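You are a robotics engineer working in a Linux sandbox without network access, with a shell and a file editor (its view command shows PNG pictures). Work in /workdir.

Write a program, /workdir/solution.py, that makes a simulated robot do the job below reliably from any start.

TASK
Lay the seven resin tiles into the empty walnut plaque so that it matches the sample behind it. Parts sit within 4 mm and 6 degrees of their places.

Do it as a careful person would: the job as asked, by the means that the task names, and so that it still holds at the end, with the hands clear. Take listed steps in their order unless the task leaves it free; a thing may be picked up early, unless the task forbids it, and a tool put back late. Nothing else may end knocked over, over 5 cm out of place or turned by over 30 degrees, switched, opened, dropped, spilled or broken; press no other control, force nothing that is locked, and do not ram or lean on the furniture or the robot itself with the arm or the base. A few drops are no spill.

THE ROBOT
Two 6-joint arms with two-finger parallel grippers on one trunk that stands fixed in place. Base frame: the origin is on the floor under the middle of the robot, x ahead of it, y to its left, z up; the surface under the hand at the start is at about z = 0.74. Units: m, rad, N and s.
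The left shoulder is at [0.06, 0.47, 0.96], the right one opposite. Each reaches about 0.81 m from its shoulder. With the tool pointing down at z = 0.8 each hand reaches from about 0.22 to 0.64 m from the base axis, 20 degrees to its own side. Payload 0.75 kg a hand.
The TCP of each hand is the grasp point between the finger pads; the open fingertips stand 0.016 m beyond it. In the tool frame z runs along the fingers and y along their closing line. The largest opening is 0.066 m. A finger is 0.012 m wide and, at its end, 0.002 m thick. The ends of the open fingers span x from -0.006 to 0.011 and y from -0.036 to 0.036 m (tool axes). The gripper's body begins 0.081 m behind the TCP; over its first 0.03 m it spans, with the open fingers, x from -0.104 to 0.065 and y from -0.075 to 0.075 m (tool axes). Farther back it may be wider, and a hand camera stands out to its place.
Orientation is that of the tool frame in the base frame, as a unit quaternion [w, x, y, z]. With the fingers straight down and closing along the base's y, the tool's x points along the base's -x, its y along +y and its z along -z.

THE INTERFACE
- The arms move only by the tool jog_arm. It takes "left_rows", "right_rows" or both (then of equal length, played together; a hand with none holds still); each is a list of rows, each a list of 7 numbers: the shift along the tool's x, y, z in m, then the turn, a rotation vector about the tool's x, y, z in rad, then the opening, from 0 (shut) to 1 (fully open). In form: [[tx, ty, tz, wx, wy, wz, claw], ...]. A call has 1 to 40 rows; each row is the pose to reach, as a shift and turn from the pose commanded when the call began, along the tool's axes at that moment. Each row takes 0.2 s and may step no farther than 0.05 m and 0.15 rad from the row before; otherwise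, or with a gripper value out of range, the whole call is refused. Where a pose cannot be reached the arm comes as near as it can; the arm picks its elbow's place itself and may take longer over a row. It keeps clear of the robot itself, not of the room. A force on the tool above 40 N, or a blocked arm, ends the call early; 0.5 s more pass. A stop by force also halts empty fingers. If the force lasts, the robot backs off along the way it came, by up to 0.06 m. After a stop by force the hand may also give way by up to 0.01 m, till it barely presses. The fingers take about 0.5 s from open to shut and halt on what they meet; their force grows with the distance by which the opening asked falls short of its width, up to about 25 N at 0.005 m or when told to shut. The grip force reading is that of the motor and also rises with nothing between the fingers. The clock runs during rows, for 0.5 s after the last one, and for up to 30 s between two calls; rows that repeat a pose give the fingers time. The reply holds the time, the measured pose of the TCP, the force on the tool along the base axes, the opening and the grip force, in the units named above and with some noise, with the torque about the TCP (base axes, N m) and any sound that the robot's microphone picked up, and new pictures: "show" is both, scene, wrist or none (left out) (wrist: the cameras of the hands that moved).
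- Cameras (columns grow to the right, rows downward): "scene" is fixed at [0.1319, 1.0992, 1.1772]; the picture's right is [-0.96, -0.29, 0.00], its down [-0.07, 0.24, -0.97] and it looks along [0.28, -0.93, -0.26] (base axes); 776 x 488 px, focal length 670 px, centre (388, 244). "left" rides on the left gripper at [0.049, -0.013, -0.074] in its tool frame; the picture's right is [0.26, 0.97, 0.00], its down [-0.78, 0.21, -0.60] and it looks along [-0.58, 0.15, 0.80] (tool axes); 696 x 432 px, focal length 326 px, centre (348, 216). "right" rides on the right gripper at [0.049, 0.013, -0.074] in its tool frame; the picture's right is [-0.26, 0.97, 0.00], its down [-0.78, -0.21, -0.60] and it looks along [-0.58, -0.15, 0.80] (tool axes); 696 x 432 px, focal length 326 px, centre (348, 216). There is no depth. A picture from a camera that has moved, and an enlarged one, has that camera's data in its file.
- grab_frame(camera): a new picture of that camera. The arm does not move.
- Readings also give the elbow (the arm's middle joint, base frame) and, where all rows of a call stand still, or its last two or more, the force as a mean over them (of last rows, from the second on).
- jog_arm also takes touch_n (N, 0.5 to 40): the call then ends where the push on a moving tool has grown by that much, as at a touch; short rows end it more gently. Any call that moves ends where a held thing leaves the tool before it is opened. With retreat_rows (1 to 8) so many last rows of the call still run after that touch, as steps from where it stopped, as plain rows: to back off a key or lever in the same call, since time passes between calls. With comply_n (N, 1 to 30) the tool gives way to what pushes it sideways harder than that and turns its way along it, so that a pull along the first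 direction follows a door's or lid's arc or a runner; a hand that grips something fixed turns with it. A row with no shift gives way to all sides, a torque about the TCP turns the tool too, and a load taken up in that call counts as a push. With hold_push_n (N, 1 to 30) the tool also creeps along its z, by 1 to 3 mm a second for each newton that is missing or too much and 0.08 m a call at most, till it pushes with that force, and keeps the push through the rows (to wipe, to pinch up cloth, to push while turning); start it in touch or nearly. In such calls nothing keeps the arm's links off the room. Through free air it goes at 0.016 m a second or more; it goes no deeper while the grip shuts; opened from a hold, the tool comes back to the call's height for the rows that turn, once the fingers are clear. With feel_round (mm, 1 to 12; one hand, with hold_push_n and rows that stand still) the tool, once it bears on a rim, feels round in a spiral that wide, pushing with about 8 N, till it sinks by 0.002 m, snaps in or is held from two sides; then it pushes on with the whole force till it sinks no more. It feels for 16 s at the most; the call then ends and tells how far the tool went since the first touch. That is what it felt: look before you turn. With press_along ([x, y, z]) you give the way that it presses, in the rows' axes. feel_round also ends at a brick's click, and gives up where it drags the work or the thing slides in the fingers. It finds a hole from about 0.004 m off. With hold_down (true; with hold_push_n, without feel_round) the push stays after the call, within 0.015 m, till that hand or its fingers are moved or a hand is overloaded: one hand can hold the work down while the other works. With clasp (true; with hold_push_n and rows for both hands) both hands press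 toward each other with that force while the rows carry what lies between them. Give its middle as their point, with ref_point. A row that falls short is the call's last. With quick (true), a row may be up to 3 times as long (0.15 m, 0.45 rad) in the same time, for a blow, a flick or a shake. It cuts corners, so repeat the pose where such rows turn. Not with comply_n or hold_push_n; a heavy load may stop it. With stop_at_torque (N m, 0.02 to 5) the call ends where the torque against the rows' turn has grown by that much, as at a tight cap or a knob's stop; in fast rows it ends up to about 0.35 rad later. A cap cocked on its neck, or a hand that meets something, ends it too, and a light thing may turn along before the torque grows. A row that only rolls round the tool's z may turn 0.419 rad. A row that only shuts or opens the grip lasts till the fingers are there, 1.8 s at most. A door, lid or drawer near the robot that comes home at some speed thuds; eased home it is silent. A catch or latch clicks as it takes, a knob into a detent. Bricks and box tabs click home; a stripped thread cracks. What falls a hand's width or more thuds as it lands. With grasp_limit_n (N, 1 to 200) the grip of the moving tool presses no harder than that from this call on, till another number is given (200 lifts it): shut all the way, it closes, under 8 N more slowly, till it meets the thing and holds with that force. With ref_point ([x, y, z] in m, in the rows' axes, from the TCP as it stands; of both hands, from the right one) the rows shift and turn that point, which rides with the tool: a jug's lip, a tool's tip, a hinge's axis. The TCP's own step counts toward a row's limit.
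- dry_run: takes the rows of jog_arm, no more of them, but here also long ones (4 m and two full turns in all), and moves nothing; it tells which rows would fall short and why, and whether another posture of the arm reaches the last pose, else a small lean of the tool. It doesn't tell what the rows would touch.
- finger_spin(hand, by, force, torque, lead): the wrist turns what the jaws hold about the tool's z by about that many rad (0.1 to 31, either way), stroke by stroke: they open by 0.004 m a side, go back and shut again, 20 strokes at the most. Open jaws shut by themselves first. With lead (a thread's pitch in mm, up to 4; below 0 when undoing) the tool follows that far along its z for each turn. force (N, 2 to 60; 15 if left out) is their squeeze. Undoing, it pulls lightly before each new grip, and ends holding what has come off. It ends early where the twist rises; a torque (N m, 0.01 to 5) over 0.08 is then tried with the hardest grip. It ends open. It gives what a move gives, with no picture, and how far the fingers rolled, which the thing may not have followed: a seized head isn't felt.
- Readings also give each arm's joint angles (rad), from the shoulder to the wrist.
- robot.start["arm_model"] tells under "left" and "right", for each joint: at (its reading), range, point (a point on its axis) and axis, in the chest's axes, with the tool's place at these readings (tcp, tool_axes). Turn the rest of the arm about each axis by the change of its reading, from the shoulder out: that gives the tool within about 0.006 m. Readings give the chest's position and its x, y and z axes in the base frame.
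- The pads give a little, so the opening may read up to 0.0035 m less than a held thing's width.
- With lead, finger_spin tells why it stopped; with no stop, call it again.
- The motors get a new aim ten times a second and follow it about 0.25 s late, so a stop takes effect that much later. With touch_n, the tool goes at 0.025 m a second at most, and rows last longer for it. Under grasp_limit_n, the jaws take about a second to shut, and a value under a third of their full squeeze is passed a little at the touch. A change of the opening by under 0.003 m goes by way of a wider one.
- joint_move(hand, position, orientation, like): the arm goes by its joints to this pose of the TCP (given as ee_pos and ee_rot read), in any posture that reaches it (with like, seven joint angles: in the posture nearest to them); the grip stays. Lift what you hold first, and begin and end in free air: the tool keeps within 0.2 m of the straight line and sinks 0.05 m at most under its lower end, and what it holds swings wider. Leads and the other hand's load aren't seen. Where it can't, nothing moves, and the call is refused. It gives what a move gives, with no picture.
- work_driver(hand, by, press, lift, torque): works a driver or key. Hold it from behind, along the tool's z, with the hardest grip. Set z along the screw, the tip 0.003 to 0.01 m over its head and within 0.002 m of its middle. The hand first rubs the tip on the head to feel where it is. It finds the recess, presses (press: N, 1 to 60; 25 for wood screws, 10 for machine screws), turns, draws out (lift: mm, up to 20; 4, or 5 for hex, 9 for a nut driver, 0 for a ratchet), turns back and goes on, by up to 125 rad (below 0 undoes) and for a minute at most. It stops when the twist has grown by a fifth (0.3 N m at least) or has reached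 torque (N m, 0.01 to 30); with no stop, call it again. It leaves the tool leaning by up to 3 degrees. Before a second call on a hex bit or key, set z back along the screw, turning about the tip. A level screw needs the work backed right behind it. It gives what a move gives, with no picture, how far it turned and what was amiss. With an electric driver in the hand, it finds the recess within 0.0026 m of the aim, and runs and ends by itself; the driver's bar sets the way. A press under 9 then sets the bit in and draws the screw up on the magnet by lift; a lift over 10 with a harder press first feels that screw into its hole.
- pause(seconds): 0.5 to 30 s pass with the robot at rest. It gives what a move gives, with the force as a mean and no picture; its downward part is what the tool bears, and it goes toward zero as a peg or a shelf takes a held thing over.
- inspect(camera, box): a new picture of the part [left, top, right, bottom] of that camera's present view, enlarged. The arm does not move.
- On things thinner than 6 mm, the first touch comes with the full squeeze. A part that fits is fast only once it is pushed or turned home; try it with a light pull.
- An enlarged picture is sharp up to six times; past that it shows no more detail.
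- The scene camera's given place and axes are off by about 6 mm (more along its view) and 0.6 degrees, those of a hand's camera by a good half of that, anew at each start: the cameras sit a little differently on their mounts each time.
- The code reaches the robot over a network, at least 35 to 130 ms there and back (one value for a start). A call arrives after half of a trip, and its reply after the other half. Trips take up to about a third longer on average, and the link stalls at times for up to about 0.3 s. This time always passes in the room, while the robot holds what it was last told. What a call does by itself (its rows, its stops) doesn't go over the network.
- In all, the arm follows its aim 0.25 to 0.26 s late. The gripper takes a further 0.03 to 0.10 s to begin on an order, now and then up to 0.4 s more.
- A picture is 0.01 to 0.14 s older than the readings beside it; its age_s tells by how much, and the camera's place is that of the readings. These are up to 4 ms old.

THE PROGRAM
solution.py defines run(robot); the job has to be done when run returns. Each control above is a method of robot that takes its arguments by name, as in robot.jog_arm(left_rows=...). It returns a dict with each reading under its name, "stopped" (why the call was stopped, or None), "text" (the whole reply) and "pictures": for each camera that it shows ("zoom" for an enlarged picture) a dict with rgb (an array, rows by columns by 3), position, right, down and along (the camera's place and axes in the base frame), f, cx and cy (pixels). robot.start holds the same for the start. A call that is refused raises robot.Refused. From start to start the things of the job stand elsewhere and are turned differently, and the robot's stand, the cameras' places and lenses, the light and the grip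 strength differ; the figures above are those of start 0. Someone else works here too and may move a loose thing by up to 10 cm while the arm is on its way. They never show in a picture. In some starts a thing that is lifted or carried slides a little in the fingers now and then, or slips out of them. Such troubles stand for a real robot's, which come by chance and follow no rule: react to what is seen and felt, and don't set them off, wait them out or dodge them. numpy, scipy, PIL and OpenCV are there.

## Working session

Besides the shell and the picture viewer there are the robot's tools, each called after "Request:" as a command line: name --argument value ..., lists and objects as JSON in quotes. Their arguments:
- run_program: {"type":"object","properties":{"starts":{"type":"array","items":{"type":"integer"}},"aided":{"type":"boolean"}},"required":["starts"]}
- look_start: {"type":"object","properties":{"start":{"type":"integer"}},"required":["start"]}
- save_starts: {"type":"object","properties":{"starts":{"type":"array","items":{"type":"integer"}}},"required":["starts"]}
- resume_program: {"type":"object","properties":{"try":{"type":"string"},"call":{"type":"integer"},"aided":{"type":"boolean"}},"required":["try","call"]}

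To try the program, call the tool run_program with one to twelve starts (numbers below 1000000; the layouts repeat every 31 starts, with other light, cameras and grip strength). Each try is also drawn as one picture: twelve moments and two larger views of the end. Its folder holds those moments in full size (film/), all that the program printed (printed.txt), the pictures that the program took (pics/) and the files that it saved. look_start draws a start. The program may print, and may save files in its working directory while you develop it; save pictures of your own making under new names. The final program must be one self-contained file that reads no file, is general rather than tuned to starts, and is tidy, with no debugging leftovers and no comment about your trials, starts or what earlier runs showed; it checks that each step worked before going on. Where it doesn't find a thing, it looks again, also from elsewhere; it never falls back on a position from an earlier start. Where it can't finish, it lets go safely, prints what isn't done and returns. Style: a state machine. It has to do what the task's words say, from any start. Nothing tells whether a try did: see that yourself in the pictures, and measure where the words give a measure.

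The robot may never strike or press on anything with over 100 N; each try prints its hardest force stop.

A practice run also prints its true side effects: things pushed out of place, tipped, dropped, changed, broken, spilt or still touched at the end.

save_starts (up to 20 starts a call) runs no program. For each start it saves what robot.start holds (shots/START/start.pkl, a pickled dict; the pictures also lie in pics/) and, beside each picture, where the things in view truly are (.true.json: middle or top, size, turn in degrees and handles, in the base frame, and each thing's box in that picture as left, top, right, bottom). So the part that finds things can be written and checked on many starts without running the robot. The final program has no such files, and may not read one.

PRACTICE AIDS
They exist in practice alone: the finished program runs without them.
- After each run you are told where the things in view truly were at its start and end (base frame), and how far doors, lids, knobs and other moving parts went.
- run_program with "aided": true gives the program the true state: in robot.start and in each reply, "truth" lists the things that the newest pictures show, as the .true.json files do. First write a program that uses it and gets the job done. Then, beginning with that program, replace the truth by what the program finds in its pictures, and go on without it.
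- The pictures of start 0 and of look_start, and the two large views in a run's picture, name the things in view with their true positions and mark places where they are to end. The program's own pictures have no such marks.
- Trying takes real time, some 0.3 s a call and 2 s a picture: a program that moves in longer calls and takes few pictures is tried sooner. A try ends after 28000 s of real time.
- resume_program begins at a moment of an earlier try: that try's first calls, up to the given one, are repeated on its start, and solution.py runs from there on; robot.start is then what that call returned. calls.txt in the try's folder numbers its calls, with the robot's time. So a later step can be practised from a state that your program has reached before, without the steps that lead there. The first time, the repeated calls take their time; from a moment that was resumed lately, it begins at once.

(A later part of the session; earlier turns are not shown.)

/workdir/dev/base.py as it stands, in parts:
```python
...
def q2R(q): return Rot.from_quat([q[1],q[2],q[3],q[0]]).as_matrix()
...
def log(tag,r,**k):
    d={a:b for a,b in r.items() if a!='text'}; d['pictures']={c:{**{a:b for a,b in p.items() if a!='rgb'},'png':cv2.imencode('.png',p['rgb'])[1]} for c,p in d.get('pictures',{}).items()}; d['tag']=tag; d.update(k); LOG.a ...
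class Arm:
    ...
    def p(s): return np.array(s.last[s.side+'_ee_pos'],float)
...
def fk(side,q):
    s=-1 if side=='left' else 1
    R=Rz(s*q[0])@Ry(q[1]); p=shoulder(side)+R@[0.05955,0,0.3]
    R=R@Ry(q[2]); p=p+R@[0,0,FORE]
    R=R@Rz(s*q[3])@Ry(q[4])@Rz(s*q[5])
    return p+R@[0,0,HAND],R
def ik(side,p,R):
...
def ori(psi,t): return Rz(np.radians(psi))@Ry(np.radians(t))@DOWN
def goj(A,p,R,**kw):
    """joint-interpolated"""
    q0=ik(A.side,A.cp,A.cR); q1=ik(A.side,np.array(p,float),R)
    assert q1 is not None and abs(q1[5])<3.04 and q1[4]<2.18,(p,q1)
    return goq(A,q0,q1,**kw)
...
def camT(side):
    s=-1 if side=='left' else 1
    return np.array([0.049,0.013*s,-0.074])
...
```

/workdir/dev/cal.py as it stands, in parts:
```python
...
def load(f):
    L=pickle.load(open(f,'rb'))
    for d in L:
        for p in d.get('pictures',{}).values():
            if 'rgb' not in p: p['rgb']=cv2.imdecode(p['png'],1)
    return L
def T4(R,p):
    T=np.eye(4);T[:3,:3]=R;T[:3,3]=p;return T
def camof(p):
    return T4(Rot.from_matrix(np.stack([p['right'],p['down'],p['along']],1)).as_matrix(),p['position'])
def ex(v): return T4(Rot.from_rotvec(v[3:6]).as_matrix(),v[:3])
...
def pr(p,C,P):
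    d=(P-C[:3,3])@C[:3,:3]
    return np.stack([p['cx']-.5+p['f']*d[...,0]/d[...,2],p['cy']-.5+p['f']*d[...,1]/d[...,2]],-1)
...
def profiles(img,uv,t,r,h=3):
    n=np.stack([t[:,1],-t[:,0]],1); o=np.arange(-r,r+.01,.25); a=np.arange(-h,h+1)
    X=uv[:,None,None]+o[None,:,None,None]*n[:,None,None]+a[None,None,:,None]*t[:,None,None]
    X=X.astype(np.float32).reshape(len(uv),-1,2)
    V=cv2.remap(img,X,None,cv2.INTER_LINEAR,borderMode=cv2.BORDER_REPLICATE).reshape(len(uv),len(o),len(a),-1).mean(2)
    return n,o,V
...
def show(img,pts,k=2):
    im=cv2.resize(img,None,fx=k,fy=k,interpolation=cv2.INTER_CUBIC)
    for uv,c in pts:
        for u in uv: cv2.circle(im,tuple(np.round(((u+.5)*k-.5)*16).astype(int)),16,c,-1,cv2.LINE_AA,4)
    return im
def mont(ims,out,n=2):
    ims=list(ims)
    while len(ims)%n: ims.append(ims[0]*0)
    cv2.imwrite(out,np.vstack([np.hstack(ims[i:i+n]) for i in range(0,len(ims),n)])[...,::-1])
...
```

View /tmp/a.png

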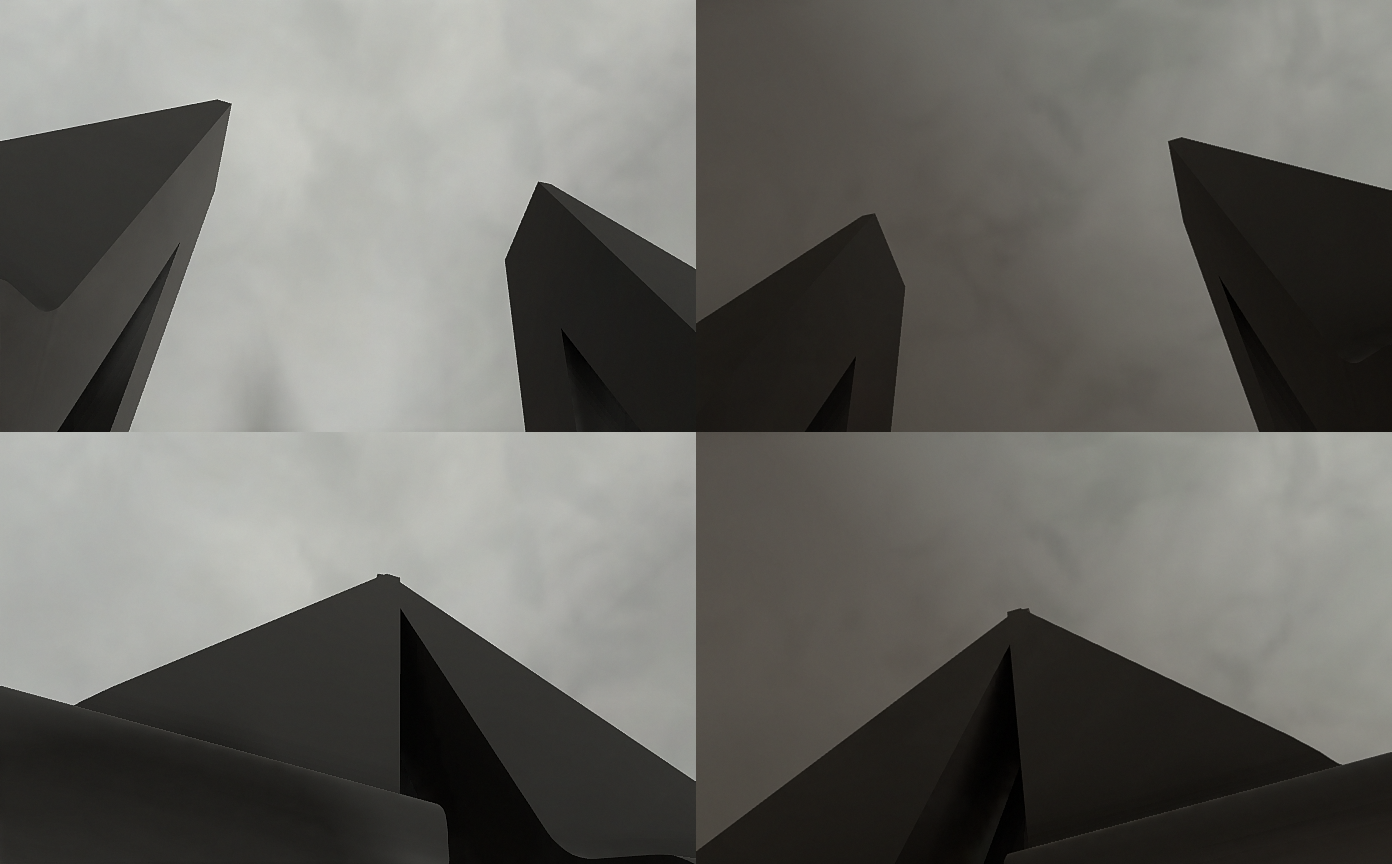

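```bash
cd /workdir/dev; cat > f2.py <<'E'
from cal import *
np.set_printoptions(linewidth=200,suppress=True,precision=2)
L=load('cal18b.pkl')
L2=pickle.load(open('cal18.pkl','rb'))
for sd in ('left','right'):
    A=[];B=[];Cc=[]
    for d in L2+L:
        if sd not in d.get('pictures',{}) or sd+'_ee_pos' not in d: continue
        C=camof(d['pictures'][sd]); E=T4(q2R(d[sd+'_ee_rot']),d[sd+'_ee_pos']); p,R=fk(sd,np.delete(d[sd+'_joint angles'],2)); Q=T4(R,p)
        v=lambda M:np.r_[M[:3,3],Rot.from_matrix(M[:3,:3]).as_rotvec()]*1e3
        A.append(v(np.linalg.inv(E)@C));B.append(v(np.linalg.inv(Q)@C));Cc.append(v(np.linalg.inv(Q)@E))
    print(sd,len(A),'cam|ee',np.mean(A,0),np.std(A,0),'\n cam|q',np.mean(B,0),np.std(B,0),'\n ee|q',np.mean(Cc,0),np.std(Cc,0))
MO={'left':ex(np.array([48.6,-12.9,-73.5,-544.5,-419.2,1263.1])/1e3),'right':ex(np.array([48.6,12.9,-73.5,-448.9,-583.4,1759.7])/1e3)}
def fpts(g,gap):
    # g: half width, inner y offset, thickness, B slopes (x,y), C slopes (x,y)
    P=[];T=[];K=[]
    for s in (-1,1):
        a=np.array([-g[0],gap/2+g[1],.016]);b=a*[-1,1,1];c=a+[0,g[2],0]
        for k,(u,v,n) in enumerate(((c+np.array([-g[5],g[6],-1])*.028,c,10),(a,b,4),(b,b+np.array([g[3],g[4],-1])*.04,10))):
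            t=(np.arange(n)+1)/(n+1); P.append((u+t[:,None]*(v-u))*[1,s,1]); T.append(np.tile(-(v-u)*[1,s,1]*s,(n,1)));K+=[k]*n
    return np.vstack(P),np.vstack(T),np.array(K)
def meas(p,C,g,gap,r):
    P,T,K=fpts(g,gap);uv=pr(p,C,P);t=pr(p,C,P+T*1e-3)-uv;t/=np.linalg.norm(t,axis=1)[:,None]
    n,o,V=profiles(np.log(p['rgb'].astype(np.float32)+(10 if r>5 else 300)),uv,t,r,2)
    D=gaussian_filter1d(V.mean(2),3,axis=1,order=1,mode='nearest');j=D.argmax(1)
    ok=(j>1)&(j<len(o)-2)&(uv>5).all(1)&(uv<[690,426]).all(1)
    return np.nonzero(ok)[0],(uv+o[j][:,None]*n)[ok],n[ok]
g=np.array([.006,-.001,.002,.2,.03,.2,.55]); x=np.zeros(12)
V=[]
for i in (7,8,9,10,11,12,16,17,18,19,20,21):
    sd=L[i]['side'];gap=L[i].get(sd+'_finger_gap',gap if V else 0);V.append((sd,list(L[i]['pictures'].values())[0],gap))
cam=lambda x,sd:MO[sd]@ex(x[:6] if sd=='left' else x[6:12])
for r in (25,15,10,6,4,3):
    VV=[v for v in V if r<8 or v[1]['f']<400]
    M=[meas(p,cam(x,sd),g,gap,r) for sd,p,gap in VV]
    f=lambda y:np.concatenate([((pr(p,cam(y,sd),fpts(y[12:],gap)[0][i])-m)*n).sum(1) for (sd,p,gap),(i,m,n) in zip(VV,M)]+[y[:12]/np.tile([.02]*3+[.01]*3,2)])
    s=least_squares(f,np.r_[x,g],loss='cauchy',f_scale=r/5,x_scale=.01);x=s.x[:12];g=s.x[12:];print(x*1e3,g*1e3,np.median(abs(s.fun)))
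mont([show(p['rgb'],[(pr(p,cam(x,sd),fpts(g,gap)[0]),(0,255,255)),(m[1],(255,0,0))],1) for (sd,p,gap),m in zip(V[::3],M[::3])],'/tmp/a.png')
for sd in ('left','right'):
    X=[]
    for st in range(33):
        d=pickle.load(open(f'../shots/{st}/start.pkl','rb'));p=d['pictures'][sd];gap=d[sd+'_finger_gap'];y=np.zeros(6)
        for r in (30,15,8,4,3):
            i,m,n=meas(p,MO[sd]@ex(y),g,gap,r)
            s=least_squares(lambda y:np.r_[((pr(p,MO[sd]@ex(y),fpts(g,gap)[0][i])-m)*n).sum(1),y/np.array([.01]*3+[.015]*3)],y,loss='cauchy',f_scale=r/5,x_scale=.01);y=s.x
        X.append(np.r_[MO[sd][:3,:3]@y[:3]*1e3,y[3:]*1e3,np.median(abs(s.fun))])
    X=np.array(X);print(X[:12]);print(sd,np.median(X,0),X.mean(0),X.std(0))
E
python3 f2.py
```

```text
left 46 cam|ee [  48.35  -12.75  -73.62 -543.18 -418.8  1263.55] [0.42 0.23 0.17 1.32 1.24 0.83] 
 cam|q [  48.33  -12.82  -73.64 -543.67 -418.9  1262.23] [0.45 0.37 0.42 1.58 0.99 0.9 ] 
 ee|q [-0.04 -0.02 -0.04  0.06 -0.54 -1.23] [0.35 0.35 0.34 1.27 1.21 0.97]
right 28 cam|ee [  47.11   12.42  -71.64 -449.13 -582.13 1758.46] [0.19 0.35 0.16 0.77 1.19 0.78] 
 cam|q [  47.11   12.39  -71.68 -449.16 -583.35 1758.59] [0.28 0.42 0.38 0.77 1.44 0.75] 
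 ee|q [-0.04 -0.1  -0.08  0.69 -0.68  0.49] [0.29 0.28 0.39 1.11 0.88 1.06]
[   6.54   -2.44    5.91  -67.01 -103.97   19.73    3.32    2.47    7.73   15.54  -23.97   -8.5 ] [  -5.15   -0.54  -14.03  261.66  -16.82  868.41 1375.52] 3.576268692206326
[   5.3    -3.29    1.12 -117.35  -91.01    7.18   -1.24    6.32   -2.67   13.46   30.62   17.52] [ -11.56   -0.28  -23.11  358.92  -18.99  689.11 1122.08] 2.1544186603065896
[-3.    5.49  0.45 -9.62 -6.56  8.39  3.06  5.13 -4.18  9.51 -8.4   4.12] [ -9.9   -0.14 -20.53 152.72  48.46 491.37 908.62] 2.030294975769131
[-4.71  6.81  0.01  3.47 10.71  4.49  2.85  3.77 -4.77 -5.27 -5.58  3.98] [ -9.62  -0.1  -19.89 131.88  49.44 499.91 898.74] 1.5178665455098357
[ -4.29   6.5    0.17   1.53   6.9    4.16   2.43   3.19  -4.6  -10.1   -1.76   5.04] [ -9.32  -0.14 -19.74 129.34  46.84 466.1  877.3 ] 1.045548135004748
[-4.08  6.71  0.49  1.45  4.    4.84  2.35  3.55 -4.25 -8.1  -0.49  4.89] [ -9.39  -0.17 -20.12 124.64  45.04 486.84 901.33] 0.7141567138098686
[[  -1.41   28.64   -0.11  -12.05 -280.82   13.71    0.74]
 [  19.03  -10.46   21.66 -346.47   -2.83 -160.52    0.46]
 [  20.31   10.92    7.53 -182.69 -166.78  -45.26    0.78]
 [   9.76   30.9    -7.24    1.92 -278.91   55.66    0.77]
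 [   5.86   22.32    9.75  -97.34 -228.8   -15.54    0.58]
 [  18.2    -8.48   13.03 -355.86    0.92 -165.16    0.34]
 [  23.02    9.19   23.36 -352.53 -105.56  -25.33    0.3 ]
 [   8.8    18.3     9.37 -143.39 -190.97  -32.76    0.52]
 [  19.69   12.61   22.96 -315.26 -154.29    7.05    0.55]
 [  10.42   17.72   -2.34  -77.26 -233.06  -43.15    0.52]
 [  22.5     3.5    23.38 -358.64  -96.98  -57.38    0.43]
 [  12.82    2.6    21.58 -309.49  -62.46 -115.55    0.91]]
left [  14.6     9.19   13.03 -309.49 -142.48  -43.15    0.52] [  13.07   10.87   13.25 -213.33 -154.8   -47.86    0.56] [  7.99  12.96   9.36 147.04  94.03  58.68   0.24]
[[  -4.89   10.78    9.41  -72.88  -84.83    0.27    0.88]
 [  -5.81   15.08   -3.2    -5.   -103.7     6.65    0.5 ]
 [  -6.7    14.19   -0.57   -5.7  -129.21    8.97    0.58]
 [  22.05   -1.33   23.81 -350.76  100.57   57.41    0.21]
 [  -2.94   12.85   -2.47   -9.16 -111.33   -0.26    0.61]
 [ -10.56   13.51    5.03    5.32 -160.52   -6.75    0.55]
 [  22.16   -1.24   21.97 -346.13  102.34   62.53    0.32]
 [  17.31   -5.45   25.57 -364.71  106.03   44.83    0.28]
 [   6.52   10.3    10.86 -162.2   -90.99   84.72    0.67]
 [  15.31   -0.88   30.19 -361.38   60.94   90.57    0.39]
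 [  19.43   -2.25   23.69 -366.17   80.07   69.96    0.42]
 [  18.54    0.35   21.77 -357.8   100.41   61.06    0.37]]
right [ -1.29  10.36   7.31 -72.88 -90.99  13.91   0.47] [   4.3     7.1    10.51 -154.08  -34.49   27.99    0.45] [ 13.17   7.47  11.49 168.25 105.59  39.89   0.15]
```

View /tmp/a.png

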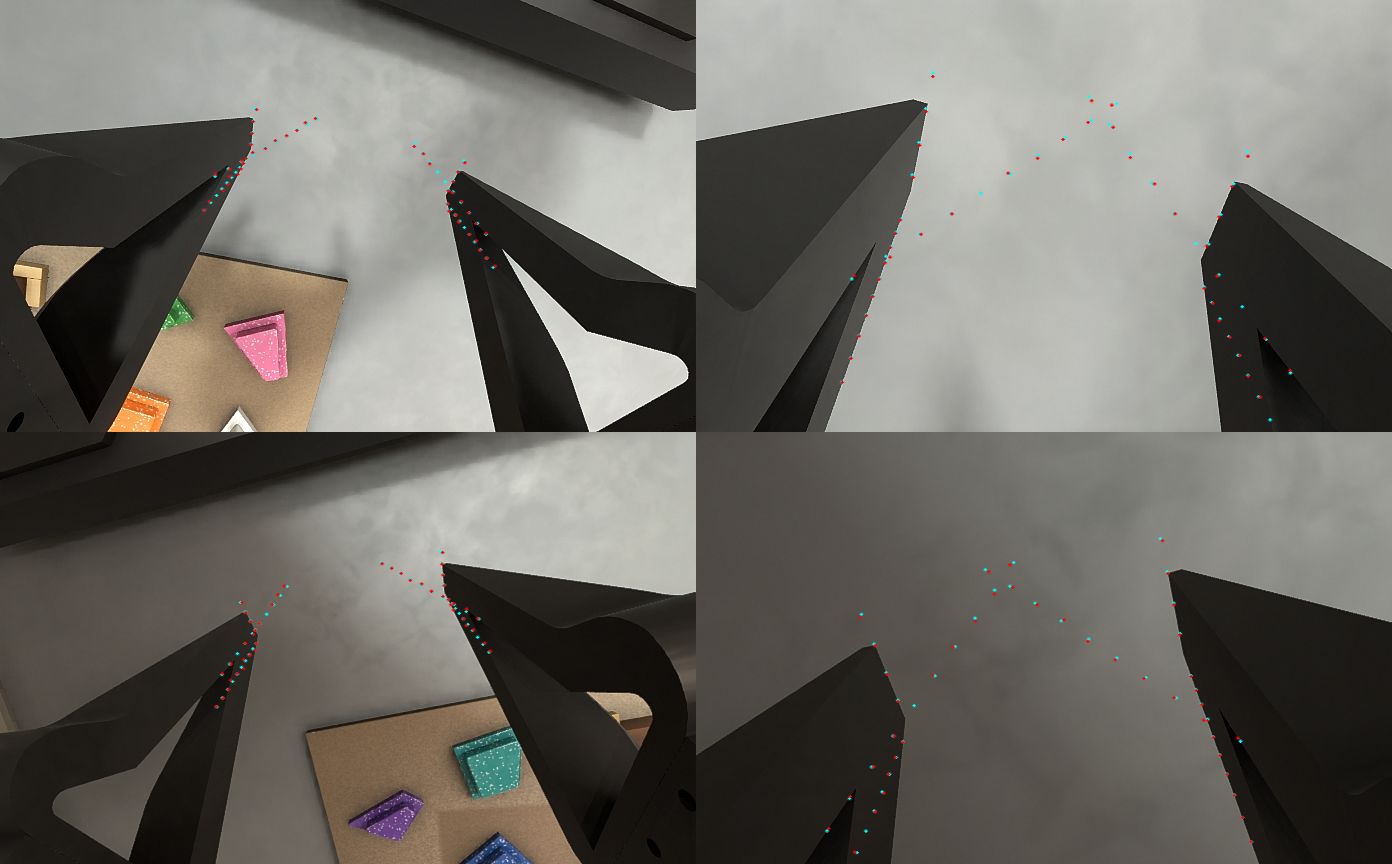

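```bash
cd /workdir/dev; sed -i 's/np.tile(-(v-u)\*\[1,s,1\]\*s/np.tile((v-u)*[1,s,1]*s/' f2.py; python3 f2.py | tail -34
```

```text
 cam|q [  47.11   12.39  -71.68 -449.16 -583.35 1758.59] [0.28 0.42 0.38 0.77 1.44 0.75] 
 ee|q [-0.04 -0.1  -0.08  0.69 -0.68  0.49] [0.29 0.28 0.39 1.11 0.88 1.06]
[  -5.9   -19.45    2.06 -272.87   15.21  -20.46    4.82    9.12   -3.18   24.16  -23.81   23.63] [   1.56    0.13  -15.7   240.04  121.81 1268.83 1543.95] 3.049815144707346
[ -11.82  -16.97    7.71 -322.39   42.88    7.74    4.59   13.3     0.71   -4.44    5.95   13.66] [  -9.39    0.22  -28.27  285.29  212.87 2922.75 2581.05] 2.296747699730595
[ -13.84  -18.55    7.3  -336.67   53.64   18.2     2.68   14.75    0.52    4.71   25.74   13.02] [  -9.84    0.16  -30.19  261.17  292.43 3841.29 3278.11] 2.5661319338590807
[ -12.78  -18.5     5.24 -330.17   41.73   15.59    3.38   14.82   -1.92    2.05   17.94   15.11] [  -9.63    0.34  -30.03  273.52  284.09 3898.92 3294.94] 1.7860530872038531
[ -13.62  -21.73    6.13 -358.28   52.2    18.38    3.44   14.64   -2.59    3.48   15.9    13.4 ] [  -9.09    0.35  -29.32  262.7   307.62 3890.85 3268.82] 1.1174209825370105
[ -13.86  -20.4     5.27 -355.13   49.41   13.73    3.53   15.63   -2.07    2.48   18.52   12.92] [ -10.47    0.43  -31.43  265.33  302.94 3984.2  3329.93] 0.8187476664417331
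[[   7.88   -0.49   10.94 -236.28  -52.75  -13.56    0.6 ]
 [   8.02   -1.2    -7.66  -70.49  -50.18  -22.91    0.82]
 [  24.8    -4.09   12.1  -279.59  -50.69    1.47    0.86]
 [   8.68    0.64  -22.94  -37.49  -28.7   -54.39    0.99]
 [  -0.17    4.6     1.66   -4.42  -56.2    23.76    0.85]
 [   3.34   11.3     3.77  -83.66 -115.72   26.09    0.84]
 [  -1.78    1.39   13.57  -53.31    1.39  -18.39    0.95]
 [   9.53   16.29   -1.55  -89.63 -166.55   52.28    0.69]
 [   1.97    1.59    4.73  -90.03  -20.36   -2.96    0.94]
 [   4.93   -1.59  -20.14   21.79  -34.78   81.85    0.97]
 [   9.29    5.58   10.35 -160.39  -80.98    7.59    0.63]
 [  -5.03   34.81  -21.14  160.78 -294.9     7.29    1.15]]
left [   6.65   -0.94    4.73 -132.18  -49.38    4.85    0.76] [   5.49    0.4     2.46 -107.57  -39.32   11.47    0.75] [  9.15   9.77  12.06 114.78  88.03  31.66   0.19]
[[  11.29  -19.46  -16.86  -36.27  205.23  -14.14    0.64]
 [  18.41    3.37   10.52 -255.26   47.79  -16.88    0.7 ]
 [   4.08    0.37  -13.45  -10.77    2.84  -67.87    0.75]
 [  -1.62    0.15    1.93    4.13   16.98  -30.85    0.78]
 [  11.48    4.15    0.44 -116.57    8.7     2.12    0.92]
 [  15.     -2.21    0.78 -198.37   22.41  -33.8     0.83]
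 [  14.14  -13.44   13.87 -235.    143.95  -87.96    0.55]
 [   2.72  -20.2    -0.98  -35.13  225.92   16.2     0.93]
 [   7.11  -15.62  -10.02  -35.28  175.53   40.97    0.74]
 [  -0.94   -1.14   -4.5    -5.88   19.09    8.01    0.97]
 [   5.62  -17.74    8.57 -125.98  184.26  -12.68    0.62]
 [  -1.48   -4.29   -5.98    8.3   100.98  -20.98    0.57]]
right [  7.24  -3.35   0.44 -84.94  63.42 -14.14   0.77] [   7.67   -6.92    0.56 -106.95   92.34  -18.38    0.8 ] [ 5.59  8.72 13.37 93.94 79.74 38.87  0.24]
```

View /tmp/a.png

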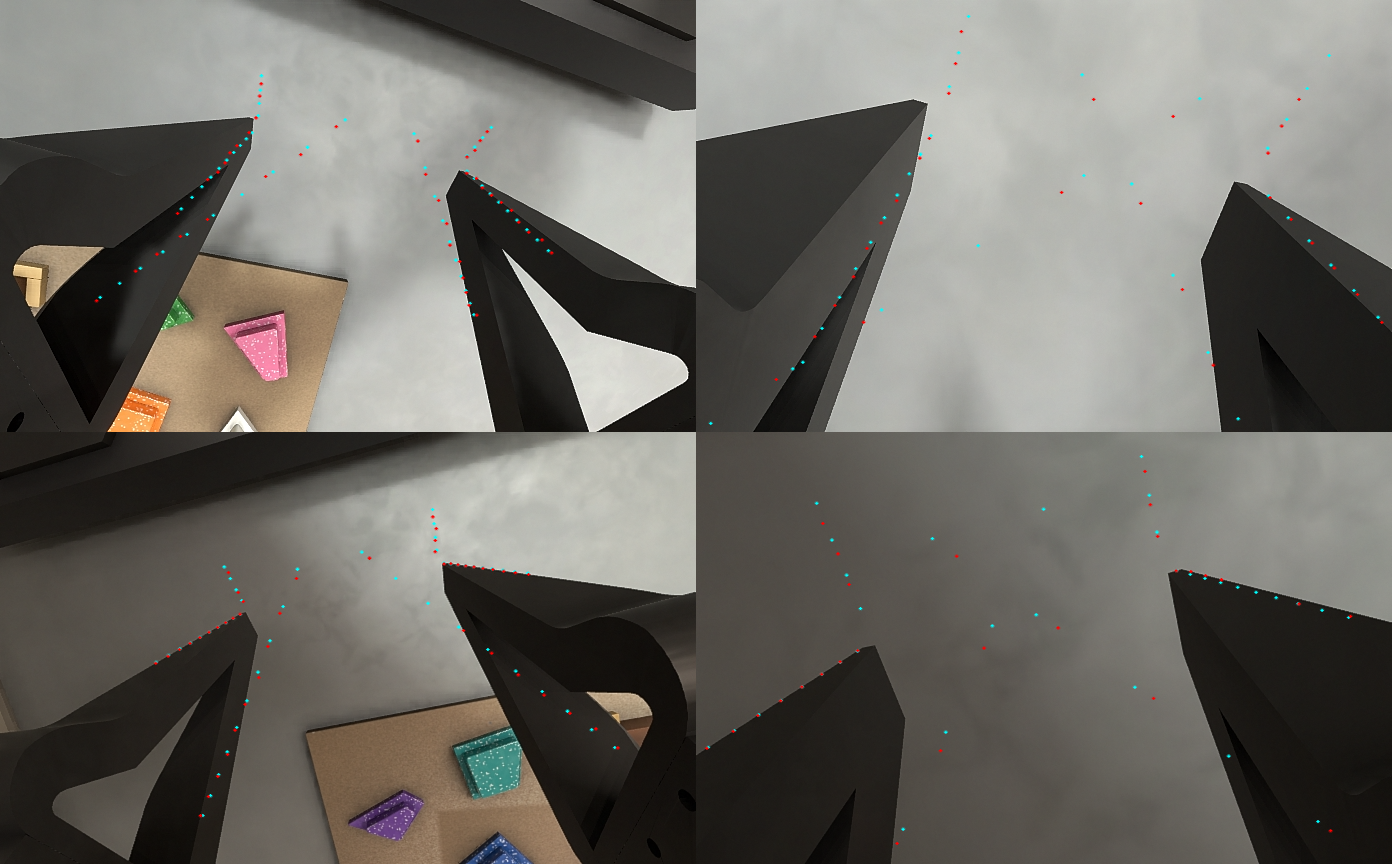

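```bash
cd /workdir/dev; python3 - <<'E'
s=open('f2.py').read()
s=s.replace("for r in (25,15,10,6,4,3):","""H=[(0,[(253,119),(252,148),(0,139),(108,431)],[(459,171),(446,195),(605,250),(494,431)]),(2,[(308,133),(305,158),(135,165),(209,431)],[(412,159),(401,185),(600,272),(432,431)]),
(6,[(246,181),(257,205),(90,267),(215,431)],[(443,132),(445,161),(660,159),(581,431)]),(8,[(293,169),(301,194),(140,266),(277,431)],[(390,145),(394,169),(560,186),(484,431)])]
def f0(y):
    g=y[12:];o=[]
    for i,*F in H:
        sd,p,gap=V[i]
        for s,q in zip((-1,1),F):
            a=np.array([-g[0],gap/2+g[1],.016]);b=a*[-1,1,1];c=a+[0,g[2],0]
            u=pr(p,cam(y,sd),np.array([a,b,c,c+np.array([-g[5],g[6],-1])*.02,b+np.array([g[3],g[4],-1])*.02])*[1,s,1]);q=np.array(q)
            dl=lambda a,b,c:((b-a)[0]*(c-a)[1]-(b-a)[1]*(c-a)[0])/np.linalg.norm(b-a)
            o+=[*(u[0]-q[0]),*(u[1]-q[1]),dl(u[2],u[3],q[2]),dl(u[1],u[4],q[3])]
    return np.r_[o,y[:12]/np.tile([.02]*3+[.01]*3,2),(g[2]-.0015)/.0005]
s=least_squares(f0,np.r_[x,g],x_scale=.01);x=s.x[:12];g=s.x[12:];print(x*1e3,g*1e3,s.fun)
for r in (6,4,3):""")
s=s.replace("    n,o,V=profiles(np.log","    sg=np.sign(t[12,1]);t=t*sg\n    n,o,V=profiles(np.log")
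open('f2.py','w').write(s)
E
python3 f2.py | tail -34
```

```text
right 28 cam|ee [  47.11   12.42  -71.64 -449.13 -582.13 1758.46] [0.19 0.35 0.16 0.77 1.19 0.78] 
 cam|q [  47.11   12.39  -71.68 -449.16 -583.35 1758.59] [0.28 0.42 0.38 0.77 1.44 0.75] 
 ee|q [-0.04 -0.1  -0.08  0.69 -0.68  0.49] [0.29 0.28 0.39 1.11 0.88 1.06]
[-3.54  3.79 -0.96 -6.18  4.94 -6.7   1.5   2.43 -5.63  6.45 -1.7   1.56] [  -4.73   -0.17    1.58 -331.54   87.63 -206.07  428.28] [ 1.04 -0.35 -0.99 -0.34 -0.57  0.85  0.14  0.24  0.21 -0.09  0.02  1.49  1.21 -0.2  -1.69  2.32  0.61 -0.31 -0.03  0.15  0.12 -1.    0.79 -2.67 -0.15 -0.36  0.55 -1.89  2.18 -1.95 -0.41  0.47  0.29
 -1.43  0.04 -1.06 -1.26  0.4   0.5  -1.08 -0.59  0.29 -0.41  0.44  0.89  2.26  0.15  1.79 -0.18  0.19 -0.05 -0.62  0.49 -0.67  0.07  0.12 -0.28  0.65 -0.17  0.16  0.16]
[-3.57  4.23 -1.18 -1.49  6.6   0.47  1.22  1.84 -5.81  1.75  2.54 -0.21] [  -4.88   -0.23    2.12 -356.89  100.73 -201.25  441.31] 0.14593088748271849
[-3.55  4.26 -1.21 -1.26  6.37  0.21  1.15  1.91 -5.97  2.03  3.28  0.07] [  -4.89   -0.22    2.12 -355.73  100.23 -201.68  439.82] 0.11165942757286701
[-3.58  4.24 -1.11 -1.25  6.74  0.52  1.17  1.87 -5.94  1.68  3.03  0.21] [  -4.88   -0.22    2.13 -357.67  100.69 -201.84  440.35] 0.05379058573530035
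[[ -8.92   3.56   5.73  -4.22 -12.24  14.53   0.2 ]
 [-14.54   2.61 -21.26 167.41 -13.6  -51.6    0.34]
 [  1.74   0.55   2.32   4.09 -11.98  19.01   0.29]
 [ -8.74   6.03 -19.44 117.44 -24.78 -30.49   0.48]
 [ -3.28   0.05   3.57  -3.68   2.48   0.26   0.06]
 [ -4.51   1.62  -0.74  -1.87   0.85   3.16   0.04]
 [ -2.16   4.03   0.41   1.94  11.38   4.72   0.17]
 [ -3.49   0.13   1.01  -2.9    6.98   3.46   0.05]
 [ -4.23   1.86   1.59  -3.83   6.64   2.01   0.03]
 [ -9.11  -8.59  -7.74  46.51  41.11 -65.91   0.45]
 [ -2.6    0.69   1.31  -2.38   5.74  -2.38   0.1 ]
 [ -4.92   1.96   3.14   3.67   3.12   0.15   0.07]]
left [-4.09  0.55  1.01  0.21  0.9   0.26  0.06] [-5.01  0.12  0.2  10.9   0.94 -3.29  0.13] [ 3.24  2.92  6.51 35.57 11.5  18.38  0.14]
[[-4.33  0.44  3.2   2.97  2.51  1.08  0.04]
 [ 0.61  4.22 -5.84 -4.91 -0.36  3.16  0.07]
 [-1.73  0.71 -4.08  0.18  3.61 -1.28  0.03]
 [-2.74  1.36  1.46  0.34  0.01  3.67  0.03]
 [ 2.38  0.21 -5.85  1.5   4.41  3.77  0.03]
 [-3.47 -2.    1.2   3.16 -0.72 -0.48  0.03]
 [-3.09  1.43 -0.02  3.88  0.8   6.61  0.05]
 [-7.1  -2.02  5.11 -4.39 -2.01 -1.59  0.03]
 [-4.33 -1.21  0.6   1.07 -6.94  0.01  0.13]
 [-6.26 -2.5   7.58 -5.99 -5.46  1.63  0.05]
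 [-5.01 -1.62  2.37 -8.59 -4.3   1.51  0.04]
 [-6.56  2.32  1.47 -4.4   5.35 -0.67  0.04]]
right [-3.39  0.44 -0.5  -0.65 -1.19  0.84  0.04] [-3.05  0.4  -0.73 -1.31 -0.96  1.17  0.04] [2.38 1.93 3.46 3.57 3.26 3.07 0.02]
```

View /tmp/a.png

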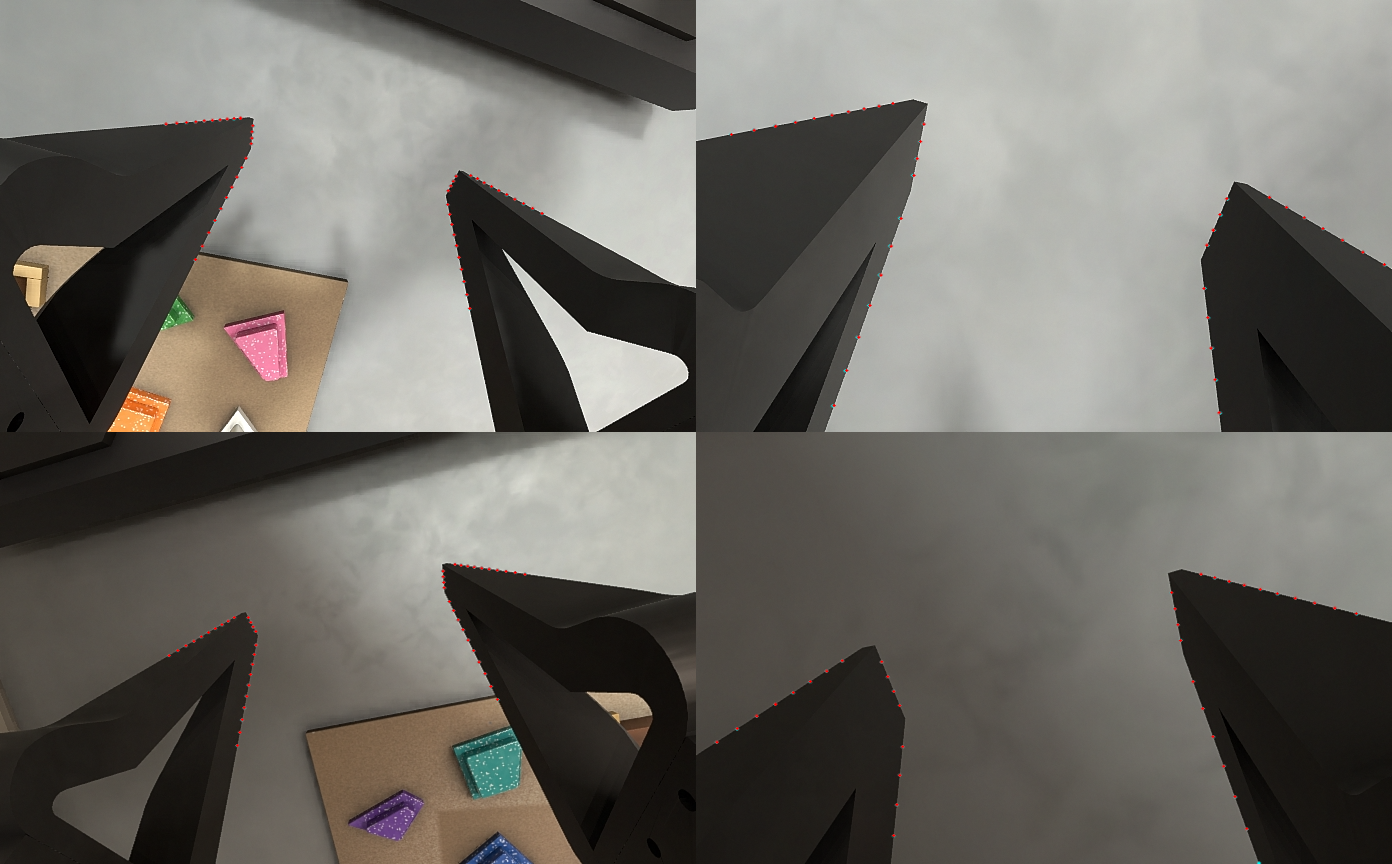

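```bash
cd /workdir; cat > dev/rec.py <<'E'


import pickle as _pickle


class _Recorder:
    def __init__(self, robot):
        self._robot, self.start, self.Refused, self.log = robot, robot.start, robot.Refused, []
        self._keep('start', {}, robot.start)

    def _keep(self, name, args, reply):
        d = {k: v for k, v in reply.items() if k != 'pictures'}
        d['pictures'] = {c: {k: v for k, v in p.items() if k != 'rgb'} for c, p in reply.get('pictures', {}).items()}
        d['call'], d['args'] = name, args
        self.log.append(d)

    def __getattr__(self, name):
        def call(**args):
            try:
                reply = getattr(self._robot, name)(**args)
            except self.Refused as e:
                self._keep(name, args, {'refused': str(e)})
                raise
            self._keep(name, args, reply)
            return reply
        return call


_run = run


def run(robot):
    rec = _Recorder(robot)
    try:
        _run(rec)
    finally:
        _pickle.dump(rec.log, open('rec.pkl', 'wb'))
E
cat dev/base.py > solution.py; cat >> solution.py <<'E'
def log(tag,r,**k): REC.log[-1].update(tag=tag,**k)
def run(robot):
    global REC; REC=robot
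    rng=np.random.default_rng(int(robot.start['left_ee_pos'][0]*1e4))
    arms={s:Arm(robot,s) for s in ('left','right')}
    tr={t['name'].split()[0]:t for t in robot.start['truth']}
    pl=np.array(tr['empty']['centre'])+[0,0,.01]
    park=lambda A,**k:goj(A,[.3,.35 if A.side=='left' else -.35,.97],ori(0,25),**k)
    for A in arms.values(): park(A,hold=2,show='wrist',tag='park')
    for sd,A in arms.items():
        s=1 if sd=='left' else -1
        goj(A,[.40,s*.2,.97],ori(0,10),hold=2,show='wrist',tag='survey')
        goj(A,[.45,s*.35,.97],ori(0,20),hold=2,show='wrist',tag='survey')
        goj(A,[.37,s*.05,.97],ori(0,10),hold=2,show='wrist',tag='survey')
        def pose(P,dist,aim,psis):
            for _ in range(3000):
                psi=s*rng.uniform(*psis); t=rng.uniform(-15,38); R=ori(psi,t)
                c=camT(sd); d=np.array(aim)-c; d/=np.linalg.norm(d); p=P-R@(c+d*dist)
                q=ik(sd,p,R)
                if q is not None and q[2]>.62 and abs(q[5])<2.9 and q[4]<2.1 and p[2]>.825 and p[0]<.6: return psi*s,p,R
        L=[]
        while len(L)<22:
            x=pose(pl+[rng.uniform(-.04,.02),rng.uniform(-.05,.05),0],rng.uniform(.15,.3),(.015,0,.016),(-80,170))
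            if x: L.append((*x,'plaque'))
        for k in (('green','pink','orange','white') if s>0 else ('teal','blue','purple')):
            for _ in range(3):
                x=pose(np.array(tr[k]['centre']),rng.uniform(.17,.19),(.01,0,.016),(-90,120))
                if x: L.append((*x,k))
        L.sort(key=lambda x:x[0]+rng.normal()*25)
        for psi,p,R,tag in L:
            goj(A,p,R,hold=2,show='wrist',tag=tag)
            if A.last['stopped']: return
            goj(A,p+rng.normal(size=3)*[.004,.004,0]+[0,0,rng.uniform(0,.03)],R,hold=1,tag='step')
        park(A)
E
cat dev/rec.py >> solution.py
```

```text
(no output)
```

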